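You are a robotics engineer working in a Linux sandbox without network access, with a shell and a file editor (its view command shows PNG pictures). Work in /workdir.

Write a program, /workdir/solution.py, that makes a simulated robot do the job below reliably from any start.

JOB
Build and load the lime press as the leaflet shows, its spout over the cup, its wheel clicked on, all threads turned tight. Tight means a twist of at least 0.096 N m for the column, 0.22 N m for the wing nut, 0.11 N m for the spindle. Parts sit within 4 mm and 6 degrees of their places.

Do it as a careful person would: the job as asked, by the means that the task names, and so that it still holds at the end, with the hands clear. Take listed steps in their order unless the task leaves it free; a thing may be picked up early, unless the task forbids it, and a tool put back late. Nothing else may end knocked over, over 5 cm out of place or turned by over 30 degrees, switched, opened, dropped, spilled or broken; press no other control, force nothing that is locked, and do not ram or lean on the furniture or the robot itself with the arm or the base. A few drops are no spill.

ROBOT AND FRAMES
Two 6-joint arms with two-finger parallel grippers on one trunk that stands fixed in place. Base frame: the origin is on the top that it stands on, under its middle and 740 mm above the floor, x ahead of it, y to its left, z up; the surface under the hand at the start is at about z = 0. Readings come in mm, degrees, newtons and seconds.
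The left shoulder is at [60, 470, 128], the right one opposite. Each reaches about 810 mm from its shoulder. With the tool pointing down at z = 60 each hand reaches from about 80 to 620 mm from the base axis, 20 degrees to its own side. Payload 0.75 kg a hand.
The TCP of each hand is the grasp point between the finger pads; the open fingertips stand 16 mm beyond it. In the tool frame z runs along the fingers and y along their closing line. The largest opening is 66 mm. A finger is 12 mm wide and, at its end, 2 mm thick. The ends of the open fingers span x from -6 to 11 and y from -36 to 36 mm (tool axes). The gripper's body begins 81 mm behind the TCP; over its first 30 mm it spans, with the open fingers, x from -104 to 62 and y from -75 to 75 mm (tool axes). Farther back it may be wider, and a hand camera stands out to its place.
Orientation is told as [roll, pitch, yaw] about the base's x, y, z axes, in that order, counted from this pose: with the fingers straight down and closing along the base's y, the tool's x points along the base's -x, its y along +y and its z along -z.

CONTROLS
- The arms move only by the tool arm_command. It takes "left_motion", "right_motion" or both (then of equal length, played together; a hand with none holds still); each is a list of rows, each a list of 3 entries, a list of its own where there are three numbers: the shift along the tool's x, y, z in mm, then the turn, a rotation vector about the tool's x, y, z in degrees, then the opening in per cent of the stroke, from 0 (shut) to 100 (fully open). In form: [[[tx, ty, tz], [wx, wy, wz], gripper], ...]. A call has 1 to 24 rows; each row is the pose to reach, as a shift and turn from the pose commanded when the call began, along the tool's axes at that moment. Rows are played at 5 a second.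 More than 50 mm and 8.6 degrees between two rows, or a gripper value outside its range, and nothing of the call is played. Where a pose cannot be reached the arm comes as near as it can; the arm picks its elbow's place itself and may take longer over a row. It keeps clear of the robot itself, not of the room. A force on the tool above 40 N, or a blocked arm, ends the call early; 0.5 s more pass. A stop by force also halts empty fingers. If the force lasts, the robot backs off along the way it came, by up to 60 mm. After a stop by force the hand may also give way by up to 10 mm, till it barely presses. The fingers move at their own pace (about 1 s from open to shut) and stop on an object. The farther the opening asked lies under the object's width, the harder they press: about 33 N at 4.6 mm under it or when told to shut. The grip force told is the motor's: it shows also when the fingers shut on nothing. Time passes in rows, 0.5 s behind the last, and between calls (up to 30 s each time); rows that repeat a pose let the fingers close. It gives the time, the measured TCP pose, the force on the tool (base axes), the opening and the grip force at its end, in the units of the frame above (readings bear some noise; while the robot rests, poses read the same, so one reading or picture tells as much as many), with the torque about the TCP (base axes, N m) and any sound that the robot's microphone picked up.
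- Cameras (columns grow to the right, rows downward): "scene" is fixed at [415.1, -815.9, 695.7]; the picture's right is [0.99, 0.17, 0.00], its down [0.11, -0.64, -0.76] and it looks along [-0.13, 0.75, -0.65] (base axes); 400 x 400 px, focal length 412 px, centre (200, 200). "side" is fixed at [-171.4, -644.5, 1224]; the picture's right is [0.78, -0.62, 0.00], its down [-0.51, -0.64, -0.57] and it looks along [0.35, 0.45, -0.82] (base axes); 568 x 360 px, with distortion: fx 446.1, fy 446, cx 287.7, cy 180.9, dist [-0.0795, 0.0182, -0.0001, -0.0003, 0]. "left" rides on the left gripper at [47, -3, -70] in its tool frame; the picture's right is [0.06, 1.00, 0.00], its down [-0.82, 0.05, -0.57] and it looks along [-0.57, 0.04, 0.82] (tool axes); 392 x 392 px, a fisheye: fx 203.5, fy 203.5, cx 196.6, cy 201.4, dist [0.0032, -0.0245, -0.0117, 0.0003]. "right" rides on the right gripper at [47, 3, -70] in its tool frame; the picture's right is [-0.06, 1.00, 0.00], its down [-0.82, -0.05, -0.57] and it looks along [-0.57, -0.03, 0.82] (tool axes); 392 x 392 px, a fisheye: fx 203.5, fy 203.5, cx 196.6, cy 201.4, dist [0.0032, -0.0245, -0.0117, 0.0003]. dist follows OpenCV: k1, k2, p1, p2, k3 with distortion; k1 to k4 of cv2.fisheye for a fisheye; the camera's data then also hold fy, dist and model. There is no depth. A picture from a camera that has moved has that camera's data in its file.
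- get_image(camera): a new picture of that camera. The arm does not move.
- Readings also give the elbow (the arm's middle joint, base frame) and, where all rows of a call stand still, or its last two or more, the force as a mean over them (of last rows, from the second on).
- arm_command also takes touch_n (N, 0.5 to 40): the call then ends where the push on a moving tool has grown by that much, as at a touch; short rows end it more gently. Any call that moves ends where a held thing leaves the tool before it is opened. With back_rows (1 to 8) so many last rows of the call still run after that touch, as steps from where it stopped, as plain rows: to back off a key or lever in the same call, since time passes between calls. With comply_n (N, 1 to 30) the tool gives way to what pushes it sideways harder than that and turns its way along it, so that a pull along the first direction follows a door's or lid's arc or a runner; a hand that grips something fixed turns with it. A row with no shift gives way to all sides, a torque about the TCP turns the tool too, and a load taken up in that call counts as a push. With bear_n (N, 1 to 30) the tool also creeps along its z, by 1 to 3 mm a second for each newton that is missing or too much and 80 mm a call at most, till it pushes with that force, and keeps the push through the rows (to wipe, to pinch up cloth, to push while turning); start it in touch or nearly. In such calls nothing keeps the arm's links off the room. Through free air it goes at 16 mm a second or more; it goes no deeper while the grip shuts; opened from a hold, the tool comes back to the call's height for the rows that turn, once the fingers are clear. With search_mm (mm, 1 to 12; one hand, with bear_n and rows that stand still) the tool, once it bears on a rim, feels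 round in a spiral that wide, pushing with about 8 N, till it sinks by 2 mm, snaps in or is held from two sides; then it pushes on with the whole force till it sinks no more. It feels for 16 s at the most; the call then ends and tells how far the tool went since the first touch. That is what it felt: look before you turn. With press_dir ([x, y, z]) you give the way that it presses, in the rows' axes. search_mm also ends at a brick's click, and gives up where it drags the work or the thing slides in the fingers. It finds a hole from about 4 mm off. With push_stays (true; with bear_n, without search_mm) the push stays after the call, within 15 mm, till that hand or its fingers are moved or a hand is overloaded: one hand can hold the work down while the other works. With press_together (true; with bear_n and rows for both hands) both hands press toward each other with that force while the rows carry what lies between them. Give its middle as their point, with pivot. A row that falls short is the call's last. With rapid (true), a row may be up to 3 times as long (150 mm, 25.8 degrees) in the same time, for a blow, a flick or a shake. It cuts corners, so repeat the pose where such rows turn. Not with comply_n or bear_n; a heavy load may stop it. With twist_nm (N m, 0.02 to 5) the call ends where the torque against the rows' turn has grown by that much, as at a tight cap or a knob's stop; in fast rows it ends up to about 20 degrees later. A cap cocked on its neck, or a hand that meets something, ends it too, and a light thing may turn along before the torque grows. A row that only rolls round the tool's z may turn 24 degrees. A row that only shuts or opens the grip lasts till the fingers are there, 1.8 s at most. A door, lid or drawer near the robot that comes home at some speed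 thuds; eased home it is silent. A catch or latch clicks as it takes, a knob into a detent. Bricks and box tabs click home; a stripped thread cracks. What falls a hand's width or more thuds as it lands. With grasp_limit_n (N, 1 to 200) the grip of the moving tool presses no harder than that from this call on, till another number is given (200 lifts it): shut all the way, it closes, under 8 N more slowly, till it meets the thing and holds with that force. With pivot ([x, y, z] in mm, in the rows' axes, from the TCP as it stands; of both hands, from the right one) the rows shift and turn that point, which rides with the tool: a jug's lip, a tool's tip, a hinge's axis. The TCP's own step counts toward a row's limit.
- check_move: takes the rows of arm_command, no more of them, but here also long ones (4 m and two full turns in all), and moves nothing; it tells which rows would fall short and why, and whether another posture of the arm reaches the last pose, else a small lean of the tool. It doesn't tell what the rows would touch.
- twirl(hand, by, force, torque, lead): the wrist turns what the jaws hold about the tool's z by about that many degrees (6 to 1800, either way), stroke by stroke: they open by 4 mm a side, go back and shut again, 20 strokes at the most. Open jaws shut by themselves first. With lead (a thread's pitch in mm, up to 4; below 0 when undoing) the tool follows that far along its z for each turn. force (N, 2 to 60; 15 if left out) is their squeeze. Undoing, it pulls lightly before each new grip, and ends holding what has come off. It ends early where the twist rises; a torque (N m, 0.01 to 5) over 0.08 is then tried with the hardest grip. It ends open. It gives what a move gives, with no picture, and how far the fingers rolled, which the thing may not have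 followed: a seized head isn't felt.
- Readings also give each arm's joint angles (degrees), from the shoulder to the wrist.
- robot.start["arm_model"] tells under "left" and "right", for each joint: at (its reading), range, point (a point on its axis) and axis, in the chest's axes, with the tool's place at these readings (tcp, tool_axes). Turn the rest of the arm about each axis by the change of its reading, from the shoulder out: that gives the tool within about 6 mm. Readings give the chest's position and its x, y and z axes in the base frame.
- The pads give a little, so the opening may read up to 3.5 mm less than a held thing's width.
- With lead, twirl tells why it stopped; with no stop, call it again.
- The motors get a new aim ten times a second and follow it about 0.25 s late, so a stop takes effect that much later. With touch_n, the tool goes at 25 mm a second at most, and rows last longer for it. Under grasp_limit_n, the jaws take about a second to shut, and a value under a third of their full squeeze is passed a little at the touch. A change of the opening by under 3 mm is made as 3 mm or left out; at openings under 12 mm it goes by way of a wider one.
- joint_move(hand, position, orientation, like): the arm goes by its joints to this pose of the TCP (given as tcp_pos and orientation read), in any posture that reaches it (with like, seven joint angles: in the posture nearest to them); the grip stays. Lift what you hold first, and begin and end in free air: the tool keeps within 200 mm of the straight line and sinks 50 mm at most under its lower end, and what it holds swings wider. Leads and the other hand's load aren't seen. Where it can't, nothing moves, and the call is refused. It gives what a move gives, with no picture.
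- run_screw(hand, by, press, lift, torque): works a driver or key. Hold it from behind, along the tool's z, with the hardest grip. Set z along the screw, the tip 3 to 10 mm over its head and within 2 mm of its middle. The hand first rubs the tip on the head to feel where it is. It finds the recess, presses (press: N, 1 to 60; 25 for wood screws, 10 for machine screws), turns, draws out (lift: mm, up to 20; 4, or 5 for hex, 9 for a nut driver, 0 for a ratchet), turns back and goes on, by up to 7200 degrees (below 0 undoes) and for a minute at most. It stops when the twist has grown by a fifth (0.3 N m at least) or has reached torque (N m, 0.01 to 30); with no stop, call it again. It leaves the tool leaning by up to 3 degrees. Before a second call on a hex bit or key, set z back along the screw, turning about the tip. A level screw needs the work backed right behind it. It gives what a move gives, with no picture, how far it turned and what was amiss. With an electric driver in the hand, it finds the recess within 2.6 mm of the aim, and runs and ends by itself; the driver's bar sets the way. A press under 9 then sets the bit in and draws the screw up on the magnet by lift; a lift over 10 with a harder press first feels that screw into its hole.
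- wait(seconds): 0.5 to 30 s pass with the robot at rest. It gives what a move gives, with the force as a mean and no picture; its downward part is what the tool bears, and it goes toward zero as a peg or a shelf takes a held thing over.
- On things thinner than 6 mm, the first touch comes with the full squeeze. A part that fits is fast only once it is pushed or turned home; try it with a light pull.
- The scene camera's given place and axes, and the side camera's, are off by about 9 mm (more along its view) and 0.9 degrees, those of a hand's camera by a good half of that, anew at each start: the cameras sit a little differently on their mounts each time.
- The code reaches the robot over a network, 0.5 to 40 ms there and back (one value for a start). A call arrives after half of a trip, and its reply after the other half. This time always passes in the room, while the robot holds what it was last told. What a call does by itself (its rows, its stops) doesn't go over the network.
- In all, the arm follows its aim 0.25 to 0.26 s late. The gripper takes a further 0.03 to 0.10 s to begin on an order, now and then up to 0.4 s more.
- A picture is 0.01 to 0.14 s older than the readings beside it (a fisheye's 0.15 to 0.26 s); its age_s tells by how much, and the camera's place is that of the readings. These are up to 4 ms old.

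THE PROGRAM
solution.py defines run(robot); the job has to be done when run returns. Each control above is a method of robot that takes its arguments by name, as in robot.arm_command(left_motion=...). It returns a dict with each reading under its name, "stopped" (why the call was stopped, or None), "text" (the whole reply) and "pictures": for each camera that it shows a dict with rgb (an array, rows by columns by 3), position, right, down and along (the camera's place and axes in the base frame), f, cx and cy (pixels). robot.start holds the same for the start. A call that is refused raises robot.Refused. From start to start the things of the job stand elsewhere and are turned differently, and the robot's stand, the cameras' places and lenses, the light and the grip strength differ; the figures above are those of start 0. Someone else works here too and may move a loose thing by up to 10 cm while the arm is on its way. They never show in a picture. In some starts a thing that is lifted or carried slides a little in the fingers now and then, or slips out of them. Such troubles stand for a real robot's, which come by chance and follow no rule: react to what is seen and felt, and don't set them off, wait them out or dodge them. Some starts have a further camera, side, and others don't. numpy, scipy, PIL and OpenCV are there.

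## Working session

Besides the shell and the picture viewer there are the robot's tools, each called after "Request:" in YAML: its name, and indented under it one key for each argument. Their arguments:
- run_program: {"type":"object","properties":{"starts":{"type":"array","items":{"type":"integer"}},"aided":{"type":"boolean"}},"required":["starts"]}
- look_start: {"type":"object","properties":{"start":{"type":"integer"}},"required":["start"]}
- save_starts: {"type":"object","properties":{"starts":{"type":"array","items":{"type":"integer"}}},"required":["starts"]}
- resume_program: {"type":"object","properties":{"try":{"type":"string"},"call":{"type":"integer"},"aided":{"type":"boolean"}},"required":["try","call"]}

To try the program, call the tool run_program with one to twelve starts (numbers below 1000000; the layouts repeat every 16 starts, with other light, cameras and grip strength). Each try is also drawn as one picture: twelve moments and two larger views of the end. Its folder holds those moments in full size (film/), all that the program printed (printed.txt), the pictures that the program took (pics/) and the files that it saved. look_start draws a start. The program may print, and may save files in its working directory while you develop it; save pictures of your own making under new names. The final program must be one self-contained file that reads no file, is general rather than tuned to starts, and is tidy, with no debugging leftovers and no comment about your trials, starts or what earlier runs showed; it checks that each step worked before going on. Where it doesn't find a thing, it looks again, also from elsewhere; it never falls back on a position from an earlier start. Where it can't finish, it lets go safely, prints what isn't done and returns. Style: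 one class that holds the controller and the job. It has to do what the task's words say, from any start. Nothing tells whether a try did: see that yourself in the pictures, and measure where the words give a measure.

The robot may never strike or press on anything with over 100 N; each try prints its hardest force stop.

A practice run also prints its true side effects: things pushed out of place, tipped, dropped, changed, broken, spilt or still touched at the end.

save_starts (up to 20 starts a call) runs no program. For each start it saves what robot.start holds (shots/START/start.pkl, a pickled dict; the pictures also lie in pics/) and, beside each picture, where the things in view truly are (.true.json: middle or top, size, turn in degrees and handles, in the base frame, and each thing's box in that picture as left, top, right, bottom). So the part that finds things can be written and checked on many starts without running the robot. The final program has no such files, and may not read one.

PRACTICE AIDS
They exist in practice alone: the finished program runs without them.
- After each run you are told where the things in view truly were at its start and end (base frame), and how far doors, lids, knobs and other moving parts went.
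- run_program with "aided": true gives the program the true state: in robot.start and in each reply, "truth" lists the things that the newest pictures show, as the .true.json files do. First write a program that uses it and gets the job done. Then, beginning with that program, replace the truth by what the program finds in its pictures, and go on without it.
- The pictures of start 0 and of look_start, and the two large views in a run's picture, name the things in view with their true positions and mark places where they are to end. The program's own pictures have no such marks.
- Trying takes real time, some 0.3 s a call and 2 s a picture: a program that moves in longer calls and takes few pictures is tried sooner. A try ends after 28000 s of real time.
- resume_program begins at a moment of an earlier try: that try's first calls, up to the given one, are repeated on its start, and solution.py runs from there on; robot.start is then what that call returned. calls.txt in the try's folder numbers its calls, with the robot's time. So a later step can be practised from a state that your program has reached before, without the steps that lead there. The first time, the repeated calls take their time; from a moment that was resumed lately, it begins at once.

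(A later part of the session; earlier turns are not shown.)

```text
  put [ 0.1 -0.8  1.1 -0.2 -0.2  0.4] [-0.6, 0.7, 3.1] 10.5
  measure spindle [ 387.4 -499.5   11.8] [0.98, -0.11, 0.16] support 0.64 colour 0.62
  plan spindle right lean 46 w 28 cost 12
  last look 0.55 0.63 [-0.  -1.  -0.5 -0.2 -0.2  0.8] [-0.1 -0.5 -0.1 -0.   0.   0.2]
  grasp [ 0.2  0.6  0.3  0.1  0.  -0.1] w 27.0 f 29.3 [4.9, 0.1, -0.8]
  hold 0.81 155 [-0.8 -0.3 -0.2 -0.   1.5  0. ]
  poke [-5.2  3.   0. ] at [ 0.1 -0.3 25.7] reached 1.1 [0.3, 0.7, 6.5]
  hold 0.81 155 [ 0.8  0.1 -1.  -0.1  1.3  0.1]
  poke [-0.4 -0.6  1.1] at [ 0.7  1.  26.8] reached -2.3 [1.2, 1.7, 6.1]
  wind spindle left lean 12.2 start -24 friction 0.03
  stroke 0 gone 47 left 19.3 M 0.16 w 27.7 [-0.7 -0.9  0.8] 
  stroke 1 gone 58 left 18.5 M 0.10 w 27.7 [-0.4  0.2 -1.2] 
  stroke 2 gone 73 left 17.5 M 0.07 w 27.9 [-0.8  0.1 -1.6] 
  stroke 3 gone 96 left 16.2 M 0.09 w 27.5 [-0.5 -1.5 -6. ] 
  stroke 4 gone 157 left 14.0 M 0.10 w 28.6 [-0.3  0.6  0.5] 
  stroke 5 gone 180 left 11.5 M 0.07 w 28.1 [-0.8  0.4  9.6] 
  stroke 6 gone 179 left 9.0 M 0.08 w 28.6 [0.2 0.8 5.5] 
  stroke 7 gone 180 left 6.5 M 0.08 w 27.9 [-0.4 -0.8 -3.5] 
  stroke 8 gone 179 left 4.0 M 0.12 w 28.4 [-1.1 -0.   5.9] 
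  stroke 9 gone 179 left 1.6 M 0.09 w 28.1 [-1.5 -0.3  8.6] 
  [1555 2042s] stopped in row 9 (left hand): the torque grew by the amount asked
  stroke 10 gone 88 left 0.3 M -0.22 w 27.4 [ 0.2 -0.8 -0.9] 
  tight [0.15, 0.25, 0.13, 0.32, 0.41] w 27.0 
TRUE fasten spindle  []
== mark 1569 t=2056 wall=3107 spindle
  measure wheel [ 299. -364.   19.] [-0.0, -0.26, 0.97] support 0.75 colour 0.81
  plan wheel right lean 30 w 56 cost 14
  last look 0.80 0.81 [ 0.2 -0.2 -0.1  2.   0.5  0. ] [-0.3 -0.7 -0.4  0.2 -0.   0. ]
  grasp [-0.2  0.6  0.4  0.1  0.   0. ] w 55.1 f 28.4 [0.2, 0.6, 0.2]
  hold 0.85 120 [ 0.1 -0.1 -0.3  0.1  1.  -0.1]
  poke [0. 0. 0.] at [-0.1  0.3 15.3] reached -10.5 [4.8, 5.1, 1.2]
  press 8 [-1.1  0.2  1.5] [3.1, -3.5, 8.5] False
  press 14 [-1.6  0.4  1.4] [2.6, -3.4, 13.6] False
  [1612 2119s] heard: snap
  press 20 [-1.1  0.1  0.9] [1.8, -1.5, 19.4] True
  inspect wheel 0.81 0.85 [ 0.1 -0.3] [ 0.3  1.  -1.   0.8  0. ]
TRUE click_on wheel  []
== mark 1620 t=2129 wall=3201 wheel
ALL DONE

start 103: the program ran to its end; ended at 1915 s after 1432 calls; force stops 1, the hardest at 58 N; side effects: none; picture: runs/041_start103/film.png
truly, at the start (base frame, mm): red press base middle [356.0, -80.0, 30.0], turned -90.0 degrees; blue juice cup middle [233.0, 335.0, 18.0], turned -98.0 degrees; juice pan middle [512.0, 223.0, 22.0], turned -135.0 degrees; black drain disc middle [346.0, 247.0, 14.0], turned -90.0 degrees; steel basket middle [477.0, 98.0, 41.0], turned 134.0 degrees; lime slice middle [193.0, 197.0, 6.0], turned 86.0 degrees; lime slice middle [276.0, 98.0, 16.0], turned 130.0 degrees; wooden plunger middle [363.0, 115.0, 38.0], turned -90.0 degrees; red crossbar middle [400.0, -361.0, 31.0], turned -86.0 degrees;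 washer middle [328.0, -278.0, 22.0], turned -86.0 degrees; washer middle [269.0, -282.0, 22.0], turned -86.0 degrees; column middle [463.0, -271.0, 94.0], turned -86.0 degrees; wing nut middle [333.0, -345.0, 20.0], turned -86.0 degrees; column middle [468.0, -331.0, 94.0], turned -86.0 degrees; wing nut middle [272.0, -453.0, 18.0], turned 3.0 degrees; spindle middle [519.0, -378.0, 19.0], turned -21.0 degrees
truly, at the end (base frame, mm): red press base middle [356.0, -80.0, 30.0], turned -90.0 degrees; blue juice cup middle [309.0, -79.0, 36.0], turned -113.0 degrees; juice pan middle [370.0, -80.0, 66.0], turned -91.0 degrees; black drain disc middle [379.0, -79.0, 67.0], turned -163.0 degrees; steel basket middle [379.0, -78.0, 94.0], turned 125.0 degrees; lime slice middle [379.0, -79.0, 77.0], turned 102.0 degrees; wooden plunger middle [380.0, -78.0, 123.0], turned -102.0 degrees; red crossbar middle [379.0, -79.0, 165.0], turned -90.0 degrees; washer middle [379.0, -150.0, 170.0], turned -157.0 degrees; washer middle [378.0, -9.0, 170.0], turned -72.0 degrees; column middle [378.0, -10.0, 102.0], turned 134.0 degrees; wing nut middle [378.0, -10.0, 181.0], turned 58.0 degrees; column middle [379.0, -150.0, 102.0], turned -53.0 degrees; wing nut middle [379.0, -150.0, 181.0], turned 40.0 degrees; spindle middle [379.0, -79.0, 191.0], turned 107.0 degrees; black hand wheel middle [379.0, -79.0, 229.0], turned 152.0 degrees
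ur 0.49
  plan spindle right lean 75 w 11.6 cost 74
  last look 0.34 0.24 [-0.2 -0.3  0.4  0.1  0.  -0.1] [-0.2 -0.1 -0.  -0.  -0.1 -0. ]
  grasp [ 0.2  0.2 -0.3  0.1 -0.1  0.1] w 10.8 f 28.9 [2.3, 0.5, 4.8]
  [1203 1636s] heard: thud / stops so far: 1, the hardest at 58 N / stopped in row 8 (right hand): the held thing left the tool
the spindle has slipped out of the fingers.
  measure spindle [ 423.1 -319.    22.6] [-0.45, -0.88, 0.16] support 0.57 colour 0.57
  measure spindle [ 422.9 -318.9   22.6] [-0.46, -0.87, 0.15] support 0.56 colour 0.57
  plan spindle right lean -30 w 28 cost 53
  last look 0.48 0.45 [-0.1 -0.   0.4  0.1 -0.1  0.2] [ 0.1 -0.  -0.2 -0.   0.   0. ]
  grasp [ 0.3 -0.2 -0.3 -0.   0.   0. ] w 27.0 f 29.0 [0.1, -0.6, 3.9]
  hold 0.88 120 [ 1.  -0.1 -1.   0.3  1.1  0.2]
  poke [5.2 3.1 0. ] at [ 0.2 -0.1 25.7] reached 3.0 [3.3, 0.7, 7.4]
  hold 0.93 121 [ 0.1 -0.3 -0.   0.2  0.   0.1]
  poke [0.1 0.  3. ] at [-1.3 -0.  24.4] reached -2.0 [5.4, 3.6, 6.0]
  wind spindle right lean 1.6 start -90 friction 0.02
  stroke 0 gone 179 left 17.5 M 0.08 w 27.3 [ 0.7 -0.9 -0.1] 
  stroke 1 gone 179 left 15.0 M 0.04 w 27.3 [-0.5  0.  -0.8] 
  stroke 2 gone 179 left 12.5 M 0.03 w 27.3 [-0.1 -0.3 -0.4] 
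  stroke 3 gone 179 left 10.0 M 0.06 w 27.3 [ 0.5 -0.1  3.5] 
  stroke 4 gone 179 left 7.6 M 0.07 w 27.3 [ 0.4 -0.4  4.8] 
  stroke 5 gone 179 left 5.1 M 0.07 w 27.3 [ 0.7 -0.9 -0.2] 
  stroke 6 gone 180 left 2.6 M 0.08 w 27.3 [ 1.3 -1.  -4.1] 
  [1372 1836s] stops so far: 1, the hardest at 58 N / stopped in row 16 (right hand): the torque grew by the amount asked
  stroke 7 gone 179 left 0.1 M -0.23 w 27.3 [ 0.3 -0.4  0.1] 
  tight [0.21, 0.3, 0.29, 0.42, 0.35] w 27.0 
TRUE fasten spindle  []
== mark 1384 t=1850 wall=2849 spindle
  measure wheel [ 338.8 -446.6   21.3] [0.0, -0.0, 1.0] support 0.93 colour 0.72
  plan wheel right lean 10 w 56 cost 4
  last look 0.81 0.72 [0.  0.1 0.2 1.2 0.3 0. ] [-0.1  0.3  0.2 -0.3  0.1  0. ]
  grasp [ 0.3 -0.5 -0.1 -0.1 -0.  -0.2] w 55.1 f 28.8 [0.1, -1.0, 7.8]
  hold 0.91 153 [-0.7 -0.1 -0.4  0.4  0.6 -0.1]
  poke [0. 0. 0.] at [-0.4  0.3 14.4] reached -8.6 [2.2, 4.4, 5.2]
  press 8 [-0.7  0.8 -0.5] [5.1, 5.0, 8.5] False
  press 14 [-1.2  0.6 -0.4] [3.9, 4.3, 13.7] False
  [1423 1902s] heard: snap / stops so far: 1, the hardest at 58 N
  press 20 [-0.6  1.  -1. ] [3.2, 2.5, 22.0] True
  inspect wheel 0.90 0.89 [0.  1.3] [ 1.3 -0.5  0.5  0.5  0. ]
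TRUE click_on wheel  []
== mark 1431 t=1911 wall=2949 wheel
ALL DONE

start 104: the program ran to its end; ended at 1720 s after 1334 calls; force stops 0; side effects: none; picture: runs/041_start104/film.png
truly, at the start (base frame, mm): red press base middle [355.0, 20.0, 30.0], turned -90.0 degrees; blue juice cup middle [266.0, 416.0, 18.0], turned 77.0 degrees; juice pan middle [521.0, 360.0, 18.0], turned 106.0 degrees; black drain disc middle [335.0, 366.0, 14.0], turned -90.0 degrees; steel basket middle [478.0, 226.0, 41.0], turned -164.0 degrees; lime slice middle [160.0, 298.0, 6.0], turned -79.0 degrees; lime slice middle [269.0, 194.0, 16.0], turned 131.0 degrees; wooden plunger middle [356.0, 212.0, 38.0], turned -89.0 degrees; red crossbar middle [409.0, -250.0, 31.0], turned -94.0 degrees; washer middle [350.0, -157.0, 22.0], turned -94.0 degrees; washer middle [290.0, -153.0, 22.0], turned -94.0 degrees; column middle [485.0, -169.0, 94.0], turned -94.0 degrees; wing nut middle [346.0, -225.0, 20.0], turned -94.0 degrees; column middle [481.0, -229.0, 94.0], turned -94.0 degrees; wing nut middle [286.0, -221.0, 20.0], turned -94.0 degrees; spindle middle [411.0, -375.0, 19.0], turned -30.0 degrees
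truly, at the end (base frame, mm): red press base middle [355.0, 20.0, 30.0], turned -90.0 degrees; blue juice cup middle [310.0, 20.0, 36.0], turned 62.0 degrees; juice pan middle [370.0, 20.0, 66.0], turned -90.0 degrees; black drain disc middle [378.0, 20.0, 67.0], turned -134.0 degrees; steel basket middle [379.0, 19.0, 94.0], turned 166.0 degrees; lime slice middle [380.0, 19.0, 89.0], turned -78.0 degrees; lime slice middle [379.0, 20.0, 77.0], turned 114.0 degrees; wooden plunger middle [380.0, 19.0, 123.0], turned -101.0 degrees; red crossbar middle [379.0, 19.0, 165.0], turned -90.0 degrees; washer middle [350.0, -157.0, 22.0], turned -94.0 degrees; washer middle [420.0, 180.0, 21.0], turned 171.0 degrees; column middle [378.0, 90.0, 102.0], turned -61.0 degrees; wing nut middle [346.0, -225.0, 20.0], turned -94.0 degrees; column middle [378.0, -50.0, 102.0], turned -93.0 degrees; wing nut middle [286.0, -221.0, 20.0], turned -94.0 degrees; spindle middle [411.0, -376.0, 19.0], turned -30.0 degrees
  18.3] [0.31, -0.33, 0.89] support 0.70 colour 0.02
  measure washer [  -3.6 -366.3   21.3] [0.32, -0.33, 0.89] support 0.73 colour 0.01
the washer is not to be found.
  measure washer [284.  107.4   6. ] [-0.06, -0.03, 1.0] support 0.78 colour 0.00
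  measure washer [236.5 161.1   9.1] [0.17, 0.17, 0.97] support 0.21 colour 1.00
  measure washer [236.6 161.3  10.7] [0.0, -0.0, 1.0] support 0.15 colour 1.00
  measure washer [284.2 -12.9  11.2] [-0.0, -0.0, 1.0] support 0.60 colour 0.00
  measure washer [245.9 158.5   5.3] [0.0, 0.0, 1.0] support 0.55 colour 0.87
  measure washer [242.6 160.5  -1.7] [-0.0, -0.0, 1.0] support 0.64 colour 0.75
  measure washer [248.4 162.4   6.5] [0.0, 0.0, 1.0] support 0.58 colour 1.00
  plan washer left lean 0 w 22 cost 2
  last look 0.12 0.00 [-1.   0.8 -1.4  0.1 -0.  -0. ] [0. 0. 0. 0. 0. 0.]
the washer is not where it was seen.
  measure washer [259.1 158.2   2.2] [-0.0, 0.0, 1.0] support 0.40 colour 0.98
  measure washer [ 96.8 377.2  37.7] [0.0, -0.0, 1.0] support 0.13 colour 0.36
  measure washer [-41.5 284.6  21.4] [-0.28, 0.01, 0.96] support 0.22 colour 0.53
  measure washer [147.2 432.7   8.6] [0.0, -0.0, 1.0] support 0.19 colour 0.57
  measure washer [-13.6 346.5  24.1] [0.0, -0.0, 1.0] support 0.36 colour 0.56
  measure washer [-12.5 372.1  14.4] [-0.01, 0.26, 0.96] support 0.38 colour 0.82
  measure washer [ 93.3 377.    8.3] [0.27, -0.05, 0.96] support 0.17 colour 0.63
  measure washer [ 546.7 -600.3   18.3] [-0.02, 0.26, 0.97] support 0.11 colour 0.55
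  measure washer [283.2 -22.   12.6] [0.0, -0.0, 1.0] support 0.35 colour 0.00
  measure washer [ 506.5 -595.9   25.7] [0.19, 0.18, 0.97] support 0.16 colour 0.50
  measure washer [284.8 -32.6  12.1] [0.0, -0.0, 1.0] support 0.78 colour 0.06
  measure washer [281.5  77.6  -4.1] [0.01, -0.01, 1.0] support 0.50 colour 0.64
  measure washer [284.7  64.6   3.9] [0.0, -0.0, 1.0] support 0.85 colour 0.00
  measure washer [ -57.3 -240.4   29.4] [0.19, -0.18, 0.96] support 0.10 colour 0.46
  measure washer [   7.2 -376.5   10.3] [0.32, -0.33, 0.89] support 0.66 colour 0.04
  measure washer [ -19.7 -394.7   15.1] [0.34, -0.33, 0.88] support 0.64 colour 0.01
  measure washer [ -57.7 -233.7   28.1] [0.27, -0.0, 0.96] support 0.08 colour 0.30
  measure washer [   6.6 -375.5   10.7] [0.32, -0.32, 0.89] support 0.71 colour 0.00
  measure washer [  -7.7 -365.7   24.1] [0.34, -0.34, 0.88] support 0.71 colour 0.01
the washer is not to be found.
FAILED the washer cannot be fitted

start 105: the program ran to its end; ended at 1865 s after 1790 calls; force stops 1, the hardest at 40 N; side effects: none; picture: runs/041_start105/film.png
truly, at the start (base frame, mm): red press base middle [306.0, -30.0, 30.0], turned -90.0 degrees; blue juice cup middle [204.0, 346.0, 28.0], turned -47.0 degrees; juice pan middle [459.0, 328.0, 21.0], turned -133.0 degrees; black drain disc middle [333.0, 342.0, 14.0], turned -13.0 degrees; steel basket middle [424.0, 204.0, 41.0], turned -166.0 degrees; lime slice middle [135.0, 268.0, 6.0], turned 6.0 degrees; lime slice middle [223.0, 151.0, 16.0], turned 128.0 degrees; wooden plunger middle [311.0, 166.0, 38.0], turned -92.0 degrees; red crossbar middle [348.0, -305.0, 31.0], turned -90.0 degrees; washer middle [283.0, -217.0, 22.0], turned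 -90.0 degrees; washer middle [223.0, -216.0, 22.0], turned -90.0 degrees; column middle [418.0, -220.0, 94.0], turned -90.0 degrees; wing nut middle [283.0, -285.0, 20.0], turned -90.0 degrees; column middle [418.0, -280.0, 94.0], turned -90.0 degrees; wing nut middle [168.0, -410.0, 10.0], turned 86.0 degrees; spindle middle [423.0, -313.0, 22.0], turned 98.0 degrees
truly, at the end (base frame, mm): red press base middle [305.0, -30.0, 30.0], turned -90.0 degrees; blue juice cup middle [260.0, -30.0, 36.0], turned -36.0 degrees; juice pan middle [319.0, -29.0, 66.0], turned -90.0 degrees; black drain disc middle [328.0, -29.0, 67.0], turned -40.0 degrees; steel basket middle [328.0, -30.0, 94.0], turned 163.0 degrees; lime slice middle [328.0, -29.0, 77.0], turned 24.0 degrees; lime slice middle [327.0, -29.0, 89.0], turned 128.0 degrees; wooden plunger middle [329.0, -29.0, 123.0], turned -96.0 degrees; red crossbar middle [327.0, -29.0, 165.0], turned -90.0 degrees; washer middle [327.0, -99.0, 170.0], turned -29.0 degrees; washer middle [327.0, 40.0, 170.0], turned -179.0 degrees; column middle [328.0, 40.0, 102.0], turned -59.0 degrees; wing nut middle [328.0, -100.0, 181.0], turned -38.0 degrees; column middle [328.0, -100.0, 102.0], turned -89.0 degrees; wing nut middle [328.0, 40.0, 181.0], turned -173.0 degrees; spindle middle [327.0, -29.0, 191.0], turned -72.0 degrees
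 -1.9] 
    regrip [ 0.2 -0.8 -1.2] [-0.4 -0.3 -0.7]
  stroke 11 gone 179 left 0.0 M 0.08 w 14.8 [ 2.5 -1.5 -0.9] 
    regrip [ 1.4 -0.6  1.2] [ 1.3 -0.6  0.9]
  [1606 1618s] stops so far: 1, the hardest at 40 N / stopped in row 3 (right hand): the torque grew by the amount asked
  stroke 12 gone 23 left 0.0 M -0.12 w 14.8 [0.8 0.1 0.7] 
  tight [0.14, 0.19, 0.21, 0.18, 0.13, 0.11, 0.27, 0.34] w 14.8 
TRUE fasten nut  []
== mark 1618 t=1628 wall=2577 nut
  measure spindle [ 421.5 -308.    22.3] [0.96, -0.22, 0.16] support 0.51 colour 0.60
  plan spindle right lean -56 w 28 cost 43
  last look 0.43 0.20 [-0.1 -0.3  0.4  0.   0.1  0.1] [-0.  -0.3 -0.2 -0.  -0.   0.3]
  grasp [ 0.6  0.3  0.6 -0.3 -0.1 -0. ] w 27.0 f 33.1 [-4.1, -1.2, 1.6]
  hold 0.72 116 [-1.7 -0.   1.5  0.2  0.6  0.2]
  poke [4.3 4.2 0. ] at [ 0.2 -0.8 25.5] reached 0.6 [3.1, -0.3, 10.2]
  hold 0.78 118 [-0.9 -0.6 -0.5  0.2 -1.   0.3]
  poke [ 0.1 -0.   0.6] at [-0.4 -0.  26.2] reached -1.8 [3.8, -0.8, 8.7]
  wind spindle right lean 3.2 start -90 friction 0.05
  stroke 0 gone 179 left 17.5 M 0.08 w 27.3 [ 1.8 -1.2  0.8] 
  stroke 1 gone 180 left 15.0 M 0.05 w 27.3 [ 0.1 -0.3  5.5] 
  stroke 2 gone 179 left 12.5 M 0.07 w 27.4 [ 0.7 -0.2 -2.2] 
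  stroke 3 gone 179 left 10.0 M 0.07 w 27.3 [ 1.4 -0.5  1. ] 
  stroke 4 gone 179 left 7.6 M 0.03 w 27.3 [0.7 0.1 0.7] 
  stroke 5 gone 179 left 5.1 M 0.09 w 27.3 [0.  0.3 3. ] 
  stroke 6 gone 179 left 2.6 M 0.06 w 27.3 [ 1.7 -0.7  2.2] 
  [1729 1789s] stops so far: 1, the hardest at 40 N / stopped in row 16 (right hand): the torque grew by the amount asked
  stroke 7 gone 164 left 0.3 M -0.19 w 27.4 [ 0.6 -0.4  2.3] 
  tight [0.21, 0.2, 0.28, 0.21, 0.38] w 27.0 
TRUE fasten spindle  []
== mark 1741 t=1801 wall=2854 spindle
  measure wheel [ 242.1 -360.2   21.7] [-0.0, 0.0, 1.0] support 0.93 colour 0.86
  plan wheel right lean 10 w 56 cost 3
  last look 0.91 0.87 [ 0.1  0.2  0.1 -0.5  0.2 -0.3] [ 0.2  0.3  0.1 -0.   0.1 -0.1]
  grasp [-0.  -0.4 -0.5 -0.1 -0.2 -0.1] w 54.8 f 32.7 [-0.1, 1.6, 2.6]
  hold 0.96 127 [-1.1  0.2 -0.7 -0.1  0.   0.1]
  poke [0. 0. 0.] at [-0.2 -0.2 15.1] reached -5.9 [3.9, 4.8, 1.8]
  press 8 [ 0.6  0.6 -0. ] [2.9, 5.7, 8.1] False
  press 14 [ 0.6  0.5 -0.2] [2.1, 4.9, 14.2] False
  [1781 1852s] heard: snap / stops so far: 1, the hardest at 40 N
  press 20 [ 0.6  1.  -0.7] [2.1, 4.4, 20.1] True
  inspect wheel 0.91 0.89 [-0.1  0.6] [ 0.6  0.3 -0.3  0.4  0. ]
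TRUE click_on wheel  []
== mark 1789 t=1862 wall=2950 wheel
ALL DONE

start 106: the program ran to its end; ended at 2337 s after 1703 calls; force stops 0; side effects: none; picture: runs/041_start106/film.png
truly, at the start (base frame, mm): red press base middle [356.0, -80.0, 30.0], turned -90.0 degrees; blue juice cup middle [195.0, 195.0, 18.0], turned 23.0 degrees; juice pan middle [506.0, 226.0, 24.0], turned -72.0 degrees; black drain disc middle [319.0, 298.0, 13.0], turned -1.0 degrees; steel basket middle [474.0, 89.0, 41.0], turned 2.0 degrees; lime slice middle [164.0, 314.0, 6.0], turned -27.0 degrees; lime slice middle [276.0, 98.0, 16.0], turned 130.0 degrees; wooden plunger middle [363.0, 115.0, 38.0], turned -90.0 degrees; red crossbar middle [401.0, -335.0, 31.0], turned -90.0 degrees; washer middle [336.0, -247.0, 22.0], turned -90.0 degrees; washer middle [276.0, -247.0, 22.0], turned -90.0 degrees; column middle [471.0, -250.0, 94.0], turned -90.0 degrees; wing nut middle [336.0, -315.0, 20.0], turned -90.0 degrees; column middle [471.0, -310.0, 94.0], turned -90.0 degrees; wing nut middle [214.0, -450.0, 8.0], turned 88.0 degrees; spindle middle [420.0, -462.0, 19.0], turned -31.0 degrees
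truly, at the end (base frame, mm): red press base middle [356.0, -80.0, 30.0], turned -90.0 degrees; blue juice cup middle [309.0, -79.0, 36.0], turned 21.0 degrees; juice pan middle [370.0, -80.0, 66.0], turned -90.0 degrees; black drain disc middle [379.0, -80.0, 67.0], turned -132.0 degrees; steel basket middle [379.0, -82.0, 94.0], turned -13.0 degrees; lime slice middle [378.0, -79.0, 77.0], turned 173.0 degrees; lime slice middle [379.0, -81.0, 89.0], turned 99.0 degrees; wooden plunger middle [378.0, -81.0, 123.0], turned -108.0 degrees; red crossbar middle [377.0, -81.0, 165.0], turned -90.0 degrees; column middle [378.0, -10.0, 102.0], turned -61.0 degrees; wing nut middle [378.0, -150.0, 181.0], turned -51.0 degrees; column middle [378.0, -150.0, 102.0], turned -60.0 degrees; wing nut middle [378.0, -10.0, 181.0], turned -156.0 degrees; spindle middle [377.0, -81.0, 191.0], turned -138.0 degrees; black hand wheel middle [377.0, -81.0, 229.0], turned 112.0 degrees; brown parts board middle [369.0, -335.0, 20.0], turned -89.0 degrees
6 [-0.  -0.4  0.5  0.3  0.  -0.2]
  poke [1.8 1.  0.4] at [ 0.4 -0.7 24.4] reached -0.9 [-4.1, -5.4, 8.2]
  hold 0.79 165 [ 0.3 -0.2  1.3  0.1 -0.2 -0. ]
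  poke [0.  2.  0.4] at [ 0.4  0.5 27. ] reached -0.4 [-3.0, -3.4, 8.7]
  hold 0.80 164 [ 0.8 -0.1  1.6  0.1  0.2 -0. ]
  poke [-1.7  1.   0.4] at [-0.2  0.9 26.7] reached -0.3 [0.2, 1.1, 8.0]
  hold 0.81 164 [ 1.2 -0.3  1.3  0.2  0.6 -0.1]
  poke [-1.7 -1.   0.4] at [-0.1  0.4 25.5] reached -0.3 [1.6, 0.2, 8.9]
  hold 0.76 164 [ 1.  -0.3  1.6  0.2  0.6 -0.1]
  poke [ 0.  -2.   0.4] at [-0.5 -0.7 25.3] reached -0.0 [0.1, -0.3, 6.6]
  hold 0.77 164 [ 0.9 -0.2  1.8  0.1  0.6 -0.1]
  poke [ 1.8 -1.   0.4] at [-0.9  0.2 25.2] reached 0.2 [-4.8, -3.8, 9.5]
the spindle does not go into its place.
  hold 0.78 163 [ 0.6 -0.4  2.6  0.3 -0.  -0.2]
  poke [-4.2  4.3  0. ] at [-0.1  0.7 25.4] reached -0.0 [-0.3, 0.4, 8.7]
  hold 0.77 166 [ 2.4 -0.2 -1.9  0.1  2.6 -0.1]
  poke [ 0.2  0.2 -0. ] at [ 0.1  1.3 26.8] reached -1.7 [-1.3, -1.2, 7.7]
  wind spindle right lean 0.6 start -90 friction 0.04
  stroke 0 gone 179 left 17.5 M 0.04 w 27.3 [-0.4 -0.8  1.1] 
  stroke 1 gone 179 left 15.0 M 0.08 w 27.3 [-1.4 -0.5  3.2] 
  stroke 2 gone 179 left 12.5 M 0.02 w 27.3 [-0.1  0.5 -1.9] 
  stroke 3 gone 179 left 10.0 M 0.03 w 27.3 [-0.2 -0.5 -1.9] 
  stroke 4 gone 179 left 7.6 M 0.04 w 27.3 [ 0.6 -0.7  1.3] 
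  stroke 5 gone 180 left 5.1 M 0.09 w 27.3 [-0.5 -0.1 -1.5] 
  stroke 6 gone 179 left 2.6 M 0.06 w 27.3 [-0.7  0.2  1.2] 
  stroke 7 gone 179 left 0.1 M 0.13 w 27.3 [ 0.8 -0.7 -2.2] 
  [1639 2249s] stopped in row 3 (right hand): the torque grew by the amount asked
  stroke 8 gone 16 left 0.0 M -0.16 w 27.3 [-0.4  0.4 -2.3] 
  tight [0.28, 0.39, 0.43, 0.33, 0.33] w 26.9 
TRUE fasten spindle  []
== mark 1655 t=2268 wall=3592 spindle
  measure wheel [ 489.9 -455.6   21.8] [0.0, -0.0, 1.0] support 0.85 colour 0.82
  plan wheel right lean 10 w 56 cost 5
  last look 0.79 0.77 [-0.   0.   0.3  0.3  0.4 -0. ] [ 0.1 -0.1  0.1  0.1  0.1  0.1]
  grasp [-0.3 -0.9 -0.6 -0.1  0.   0.2] w 54.9 f 32.5 [-0.2, -0.4, -1.1]
  hold 0.95 147 [ 0.3  0.1  0.1  0.1 -0.2 -0. ]
  poke [0. 0. 0.] at [-0.5 -0.2 15.2] reached -9.1 [2.0, 3.1, 4.7]
  press 8 [-1.9 -0.8 -0.5] [3.7, 4.1, 9.3] False
  press 14 [-2.5 -1.3 -1.2] [2.7, 3.7, 14.1] False
  [1694 2323s] heard: snap
  press 20 [-2.  -0.8 -1.2] [2.5, 1.4, 21.2] True
  inspect wheel 0.81 0.86 [ 0.4 -0.5] [ 0.6  0.7 -0.7  0.5  0. ]
TRUE click_on wheel  []
== mark 1702 t=2333 wall=3684 wheel
ALL DONE

start 109: the program ran to its end; ended at 1922 s after 1371 calls; force stops 0; side effects: none; picture: runs/041_start109/film.png
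truly, at the start (base frame, mm): red press base middle [356.0, 20.0, 30.0], turned -90.0 degrees; blue juice cup middle [172.0, 323.0, 18.0], turned -125.0 degrees; juice pan middle [469.0, 292.0, 24.0], turned -86.0 degrees; black drain disc middle [355.0, 367.0, 14.0], turned 9.0 degrees; steel basket middle [452.0, 204.0, 41.0], turned -89.0 degrees; lime slice middle [249.0, 366.0, 16.0], turned 170.0 degrees; lime slice middle [272.0, 189.0, 16.0], turned 131.0 degrees; wooden plunger middle [359.0, 208.0, 38.0], turned -89.0 degrees; red crossbar middle [401.0, -235.0, 31.0], turned -90.0 degrees; washer middle [336.0, -147.0, 22.0], turned -90.0 degrees; washer middle [276.0, -147.0, 22.0], turned -90.0 degrees; column middle [471.0, -150.0, 94.0], turned -90.0 degrees; wing nut middle [336.0, -215.0, 20.0], turned -90.0 degrees; column middle [471.0, -210.0, 94.0], turned -90.0 degrees; wing nut middle [198.0, -313.0, 8.0], turned 52.0 degrees; spindle middle [421.0, -89.0, 12.0], turned 89.0 degrees
truly, at the end (base frame, mm): red press base middle [356.0, 20.0, 30.0], turned -90.0 degrees; blue juice cup middle [310.0, 19.0, 36.0], turned -96.0 degrees; juice pan middle [369.0, 21.0, 66.0], turned -90.0 degrees; black drain disc middle [378.0, 20.0, 67.0], turned -29.0 degrees; steel basket middle [378.0, 21.0, 94.0], turned -115.0 degrees; lime slice middle [379.0, 21.0, 89.0], turned 145.0 degrees; lime slice middle [378.0, 20.0, 77.0], turned 134.0 degrees; wooden plunger middle [378.0, 20.0, 123.0], turned -101.0 degrees; red crossbar middle [377.0, 21.0, 165.0], turned -90.0 degrees; washer middle [378.0, 89.0, 170.0], turned 122.0 degrees; washer middle [378.0, -50.0, 170.0], turned -90.0 degrees; column middle [378.0, 90.0, 102.0], turned -61.0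 degrees; wing nut middle [378.0, -50.0, 181.0], turned 50.0 degrees; column middle [378.0, -50.0, 102.0], turned -75.0 degrees; wing nut middle [378.0, 90.0, 181.0], turned 109.0 degrees; spindle middle [377.0, 21.0, 191.0], turned 89.0 degrees
[1137 1607s] stopped in row 4 (right hand): the torque grew by the amount asked
  stroke 12 gone 33 left 0.0 M -0.07 w 15.0 [-0.1 -2.  -3.6] 
  tight [0.11, 0.17, 0.11, 0.14, 0.13, 0.17, 0.22, 0.29, 0.38] w 15.0 
TRUE fasten nut  []
== mark 1150 t=1618 wall=2606 nut
  measure spindle [417.1 -91.8  12.6] [0.98, -0.11, 0.16] support 0.62 colour 0.53
  plan spindle right lean 75 w 28 cost 69
  last look 0.44 0.43 [-0.1 -1.   1.1 -0.1  0.3  1.8] [ 0.2 -0.1 -0.4 -0.1  0.   0.1]
  grasp [-0.5  0.1 -1.3 -0.1  0.1  0.3] w 26.9 f 32.9 [1.2, 1.2, -0.7]
  hold 0.52 175 [-0.9  0.7  2.3 -0.2  2.1  0.7]
  bar 0.62 550 [-2.8  2.5 -0.4 -0.1]
  poke [1.5 5.8 0. ] at [ 0.1  0.2 25.6] reached 2.1 [-0.3, 2.8, 10.4]
  hold 0.58 175 [ 0.5 -0.6 -2.3  0.1  2.3 -0.3]
  poke [-1.4  0.4  2.1] at [-0.1 -0.7 29.9] reached -2.2 [4.6, 8.4, 6.2]
  wind spindle left lean 13.3 start -25 friction 0.06
  stroke 0 gone 46 left 19.4 M 0.08 w 27.6 [-1.1  1.   1.9] 
  stroke 1 gone 58 left 18.5 M 0.10 w 27.6 [-0.3 -0.4 -1.6] 
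  stroke 2 gone 74 left 17.5 M 0.12 w 27.6 [-0.1 -1.4 -5.8] 
  stroke 3 gone 96 left 16.2 M 0.09 w 28.0 [-0.4 -0.  -1.7] 
  stroke 4 gone 159 left 14.0 M 0.12 w 28.3 [-1.1 -0.5 -1.3] 
  stroke 5 gone 180 left 11.5 M 0.09 w 27.6 [-1.9 -0.1 10.2] 
  stroke 6 gone 179 left 9.0 M 0.08 w 28.3 [ 0.2  0.4 -0.1] 
  stroke 7 gone 180 left 6.5 M 0.08 w 28.7 [-1.2 -0.2  2.9] 
  stroke 8 gone 179 left 4.0 M 0.08 w 28.3 [-0.4  0.3  4.7] 
  stroke 9 gone 180 left 1.5 M 0.06 w 28.3 [-1.3 -0.2  5.9] 
  [1308 1836s] stopped in row 11 (left hand): the torque grew by the amount asked
  stroke 10 gone 105 left 0.0 M -0.21 w 27.6 [-0.8  0.8 -0.3] 
  tight [0.15, 0.16, 0.15, 0.3, 0.33] w 26.9 
TRUE fasten spindle  []
== mark 1320 t=1849 wall=2985 spindle
  measure wheel [ 320.5 -321.2   21.5] [-0.0, 0.0, 1.0] support 0.94 colour 0.88
  plan wheel right lean 30 w 56 cost 15
  last look 0.92 0.92 [-0.1 -0.1  0.1 -0.4  0.3  0.3] [-0.1  0.   0.  -0.   0.1  0.1]
  grasp [-0.5 -0.  -1.6  0.1  0.3  0.1] w 54.9 f 32.7 [0.5, -1.0, 4.3]
  hold 0.85 124 [-0.2 -0.  -0.1  0.3  0.2 -0.2]
  poke [0. 0. 0.] at [-0.4 -0.9 18.2] reached -10.2 [3.7, 3.8, 2.1]
  press 8 [ 0.5 -0.6  0.9] [1.8, -2.8, 11.1] False
  press 14 [ 0.7 -0.5  1. ] [0.8, 0.3, 15.9] False
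  press 20 [ 0.5 -0.3  0.9] [-0.6, 0.9, 21.5] False
  [1362 1909s] heard: snap
  press 25 [0.6 0.  0.3] [-1.3, 2.2, 27.9] True
  inspect wheel 0.83 0.87 [0.1 1. ] [ 1.   1.  -1.   0.8  0. ]
TRUE click_on wheel  []
== mark 1370 t=1918 wall=3096 wheel
ALL DONE

start 110: the program ran to its end; ended at 2581 s after 1833 calls; force stops 0; side effects: none; picture: runs/041_start110/film.png
truly, at the start (base frame, mm): red press base middle [356.0, -80.0, 30.0], turned -90.0 degrees; blue juice cup middle [267.0, 311.0, 23.0], turned 94.0 degrees; juice pan middle [496.0, 308.0, 18.0], turned 164.0 degrees; black drain disc middle [368.0, 299.0, 13.0], turned 130.0 degrees; steel basket middle [463.0, 201.0, 41.0], turned 96.0 degrees; lime slice middle [276.0, 173.0, 16.0], turned 90.0 degrees; lime slice middle [276.0, 98.0, 16.0], turned 130.0 degrees; wooden plunger middle [363.0, 115.0, 38.0], turned -90.0 degrees; red crossbar middle [401.0, -340.0, 31.0], turned -86.0 degrees; washer middle [330.0, -257.0, 22.0], turned -86.0 degrees; washer middle [270.0, -261.0, 22.0], turned -86.0 degrees; column middle [465.0, -250.0, 94.0], turned -86.0 degrees; wing nut middle [335.0, -325.0, 20.0], turned -86.0 degrees; column middle [469.0, -310.0, 94.0], turned -86.0 degrees; wing nut middle [275.0, -329.0, 20.0], turned -86.0 degrees; spindle middle [475.0, -357.0, 22.0], turned 7.0 degrees
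truly, at the end (base frame, mm): red press base middle [355.0, -80.0, 30.0], turned -90.0 degrees; blue juice cup middle [309.0, -78.0, 36.0], turned 111.0 degrees; juice pan middle [370.0, -80.0, 66.0], turned -92.0 degrees; black drain disc middle [379.0, -81.0, 67.0], turned 8.0 degrees; steel basket middle [378.0, -80.0, 94.0], turned 34.0 degrees; lime slice middle [379.0, -81.0, 77.0], turned 57.0 degrees; lime slice middle [379.0, -81.0, 89.0], turned 102.0 degrees; wooden plunger middle [379.0, -80.0, 123.0], turned -106.0 degrees; red crossbar middle [378.0, -79.0, 165.0], turned -91.0 degrees; washer middle [378.0, -9.0, 170.0], turned -46.0 degrees; column middle [378.0, -10.0, 102.0], turned -138.0 degrees; wing nut middle [378.0, -150.0, 181.0], turned -53.0 degrees; column middle [378.0, -150.0, 102.0], turned -52.0 degrees; wing nut middle [378.0, -10.0, 181.0], turned -140.0 degrees; spindle middle [378.0, -79.0, 191.0], turned -18.0 degrees; black hand wheel middle [378.0, -79.0, 229.0], turned 163.0 degrees
77s] stopped in row 3 (right hand): the torque grew by the amount asked
  stroke 12 gone 22 left 0.0 M -0.17 w 14.5 [ 0.4 -0.5 -1.7] 
  tight [0.18, 0.2, 0.18, 0.18, 0.1, 0.1, 0.22, 0.34] w 14.8 
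TRUE fasten nut  []
== mark 1569 t=2287 wall=3889 nut
  measure spindle [ 473.9 -359.1   22.7] [-0.97, -0.17, 0.15] support 0.50 colour 0.56
  nudge [-0.9  0.5  0. ] [ 503.  -372.7   30.5] cost 11
  measure spindle [ 454.8 -351.3   22.6] [-0.87, -0.47, 0.16] support 0.53 colour 0.58
  nudge [-0.7  0.7  0. ] [ 469.6 -362.    30.5] cost -22
  measure spindle [ 436.2 -342.3   22.1] [-0.87, -0.47, 0.16] support 0.50 colour 0.58
  plan spindle right lean -64 w 28 cost 26
  last look 0.41 0.18 [-0.1 -0.3  0.4 -0.4  0.3 -0. ] [ 0.1 -0.1  0.7  0.1 -0.1  0.5]
  grasp [ 0.6  0.1  0.7 -0.1  0.1  0.1] w 27.0 f 32.9 [-1.4, -0.5, 0.2]
  hold 0.62 128 [ 0.4  0.7  0.1 -0.3  0.8 -0.6]
  poke [5.3 2.9 0. ] at [ 1.   0.7 24.8] reached 0.3 [1.8, -1.7, 6.6]
  hold 0.63 129 [-0.5 -0.3 -0.9  0.1 -0.9  0.2]
  poke [-0.   0.   0.3] at [ 0.   0.4 26.2] reached -1.7 [-1.6, -1.6, 4.5]
  wind spindle right lean 1.1 start -90 friction 0.03
  stroke 0 gone 179 left 17.5 M 0.08 w 27.2 [-0.8  0.1 -0.3] 
  stroke 1 gone 179 left 15.0 M 0.07 w 27.5 [-1.4  0.6  1.9] 
  stroke 2 gone 179 left 12.5 M 0.08 w 27.2 [-0.6  0.3  1.7] 
  stroke 3 gone 180 left 10.0 M 0.01 w 27.2 [-0.7  1.4  0.7] 
  stroke 4 gone 179 left 7.5 M 0.04 w 27.2 [-0.   0.3  3.2] 
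  stroke 5 gone 180 left 5.1 M 0.07 w 27.2 [-1.8  0.8  0.8] 
  stroke 6 gone 180 left 2.6 M 0.09 w 27.2 [-0.4  0.6 -1.4] 
  [1772 2502s] stopped in row 16 (right hand): the torque grew by the amount asked
  stroke 7 gone 176 left 0.1 M -0.19 w 27.5 [-0.3  0.3  2.7] 
  tight [0.19, 0.21, 0.3, 0.31, 0.22] w 27.0 
TRUE fasten spindle  []
== mark 1784 t=2515 wall=4240 spindle
  measure wheel [ 309.8 -448.5   22.4] [0.0, -0.0, 1.0] support 0.93 colour 0.84
  plan wheel right lean 10 w 56 cost 4
  last look 0.91 0.89 [0.1 0.  0.1 0.2 0.2 0.1] [ 0.1  0.   0.1 -0.   0.1  0.1]
  grasp [ 0.4 -0.1  0.4 -0.  -0.  -0.3] w 54.8 f 32.6 [-1.4, -0.3, 0.6]
  hold 0.98 132 [ 0.1 -0.  -0.1 -0.  -0.3 -0. ]
  poke [0. 0. 0.] at [ 0.1  0.1 14. ] reached -6.1 [3.0, 4.2, 1.7]
  press 8 [-0.  -0.1 -0.2] [3.7, 4.6, 8.4] False
  press 14 [-0.5 -0.5 -0.7] [2.4, 3.3, 14.0] False
  [1824 2567s] heard: snap
  press 20 [-0.1  0.2 -0.8] [2.9, 4.3, 20.2] True
  inspect wheel 0.90 0.90 [0.  0.6] [ 0.6  0.1 -0.1  0.3  0. ]
TRUE click_on wheel  []
== mark 1832 t=2577 wall=4330 wheel
ALL DONE

start 112: the program ran to its end; ended at 1836 s after 1501 calls; force stops 0; side effects: none; picture: runs/041_start112/film.png
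truly, at the start (base frame, mm): red press base middle [306.0, -30.0, 30.0], turned -90.0 degrees; blue juice cup middle [201.0, 385.0, 18.0], turned -132.0 degrees; juice pan middle [424.0, 347.0, 21.0], turned -123.0 degrees; black drain disc middle [278.0, 328.0, 14.0], turned -166.0 degrees; steel basket middle [445.0, 132.0, 41.0], turned 180.0 degrees; lime slice middle [122.0, 271.0, 6.0], turned -13.0 degrees; lime slice middle [226.0, 148.0, 16.0], turned 130.0 degrees; wooden plunger middle [313.0, 165.0, 38.0], turned -90.0 degrees; red crossbar middle [349.0, -287.0, 31.0], turned -89.0 degrees; washer middle [282.0, -199.0, 22.0], turned -89.0 degrees; washer middle [222.0, -200.0, 22.0], turned -89.0 degrees; column middle [417.0, -201.0, 94.0], turned -89.0 degrees; wing nut middle [387.0, -327.0, 18.0], turned 55.0 degrees; column middle [418.0, -261.0, 94.0], turned -89.0 degrees; wing nut middle [192.0, -387.0, 18.0], turned -53.0 degrees; spindle middle [544.0, -387.0, 12.0], turned -58.0 degrees
truly, at the end (base frame, mm): red press base middle [305.0, -30.0, 30.0], turned -90.0 degrees; blue juice cup middle [260.0, -30.0, 36.0], turned -101.0 degrees; juice pan middle [319.0, -30.0, 66.0], turned -91.0 degrees; black drain disc middle [328.0, -30.0, 67.0], turned 164.0 degrees; steel basket middle [328.0, -30.0, 94.0], turned 165.0 degrees; lime slice middle [326.0, -31.0, 77.0], turned 0.0 degrees; lime slice middle [326.0, -32.0, 89.0], turned 128.0 degrees; wooden plunger middle [329.0, -30.0, 123.0], turned -103.0 degrees; red crossbar middle [328.0, -29.0, 165.0], turned -91.0 degrees; washer middle [327.0, -100.0, 170.0], turned -103.0 degrees; washer middle [329.0, 40.0, 170.0], turned -152.0 degrees; column middle [328.0, 40.0,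 102.0], turned -60.0 degrees; wing nut middle [328.0, 40.0, 181.0], turned 36.0 degrees; column middle [328.0, -100.0, 102.0], turned -61.0 degrees; wing nut middle [328.0, -100.0, 181.0], turned 126.0 degrees; spindle middle [328.0, -29.0, 191.0], turned -128.0 degrees
oke 10 gone 180 left 0.7 M 0.06 w 14.8 [ 1.4 -1.1 -1.9] 
    regrip [-0.   1.1 -2.1] [-0.1 -0.5 -1.6]
  stroke 11 gone 179 left 0.1 M 0.10 w 14.8 [ 2.8 -1.2 -2. ] 
    regrip [-0.7 -0.4  0.4] [-1.8 -1.1  0.5]
  [1324 1594s] stopped in row 5 (right hand): the torque grew by the amount asked
  stroke 12 gone 43 left 0.0 M -0.09 w 14.8 [-0.8  0.9  0.3] 
  tight [0.12, 0.12, 0.14, 0.22, 0.21, 0.18, 0.18, 0.14, 0.1, 0.23, 0.25, 0.33] w 14.8 
TRUE fasten nut  []
== mark 1340 t=1607 wall=2686 nut
  measure spindle [ 552.8 -381.3   12.5] [0.79, 0.59, 0.16] support 0.53 colour 0.57
  plan spindle right lean -64 w 28 cost 34
  last look 0.36 0.23 [ 0.5 -0.1 -0.4  0.4 -0.5  0.3] [ 0.3 -0.2 -0.1  0.1 -0.  -0.4]
  grasp [-0.3  0.  -0.7  0.1 -0.1  0. ] w 27.0 f 32.7 [8.2, 1.2, -0.3]
  hold 0.65 132 [-0.9 -0.3 -1.2  0.1 -0.   0.3]
  bar 0.77 129 [-2.2  2.3 -0.1 -0.9]
  poke [-1.5 -5.8  0. ] at [ 0.2 -0.3 27.2] reached -0.1 [-1.5, 0.2, 6.0]
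  hold 0.62 131 [-0.2 -0.1  0.4 -0.   0.2 -0.1]
  poke [ 0.2 -0.  -0.1] at [ 0.2 -0.6 26. ] reached -2.1 [-1.5, 2.5, 9.4]
  wind spindle right lean 6.6 start -90 friction 0.04
  stroke 0 gone 179 left 17.5 M 0.06 w 27.7 [-1.   0.1  0.7] 
  stroke 1 gone 179 left 15.0 M 0.06 w 27.7 [-2.2  1.   1.9] 
  stroke 2 gone 180 left 12.5 M 0.05 w 27.4 [-1.1  0.7 -2.1] 
  stroke 3 gone 179 left 10.0 M 0.07 w 27.4 [-0.4  0.3 -0.2] 
  stroke 4 gone 180 left 7.5 M 0.07 w 27.4 [-0.3  0.5 -3. ] 
  stroke 5 gone 179 left 5.1 M 0.06 w 27.4 [-0.1  0.5  0.5] 
  stroke 6 gone 179 left 2.6 M 0.08 w 27.4 [-0.9  0.6  3.9] 
  [1443 1756s] stopped in row 16 (right hand): the torque grew by the amount asked
  stroke 7 gone 170 left 0.2 M -0.21 w 27.4 [ 0.1 -0.2 -1.5] 
  tight [0.23, 0.44, 0.33, 0.34, 0.49] w 27.0 
TRUE fasten spindle  []
== mark 1455 t=1769 wall=2950 spindle
  measure wheel [ 455.7 -408.2   19.1] [0.02, -0.26, 0.96] support 0.94 colour 0.81
  plan wheel right lean 20 w 56 cost 7
  last look 0.87 0.83 [0.  0.1 0.2 0.5 0.3 0.1] [ 0.   0.1  0.   0.  -0.   0. ]
  grasp [ 0.3 -0.5  0.2 -0.1 -0.2 -0.2] w 54.7 f 32.5 [-1.0, -0.2, 4.2]
  hold 0.93 140 [-1.3  0.  -1.3  0.  -0.6 -0. ]
  poke [0. 0. 0.] at [ 1.8  1.1 18. ] reached -10.8 [2.8, 4.4, 4.7]
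  press 8 [-0.4  0.3 -0.8] [3.5, 6.0, 8.6] False
  press 14 [-0.7 -0.4 -1.1] [3.0, 4.5, 13.8] False
  [1492 1822s] heard: snap
  press 20 [-0.3  0.  -1.1] [3.6, 6.9, 20.6] True
  inspect wheel 0.92 0.96 [0.2 0.6] [ 0.6  0.6 -0.6  0.5  0. ]
TRUE click_on wheel  []
== mark 1500 t=1831 wall=3041 wheel
ALL DONE

start 113: the program ran to its end; ended at 2046 s after 1514 calls; force stops 0; side effects: none; picture: runs/041_start113/film.png
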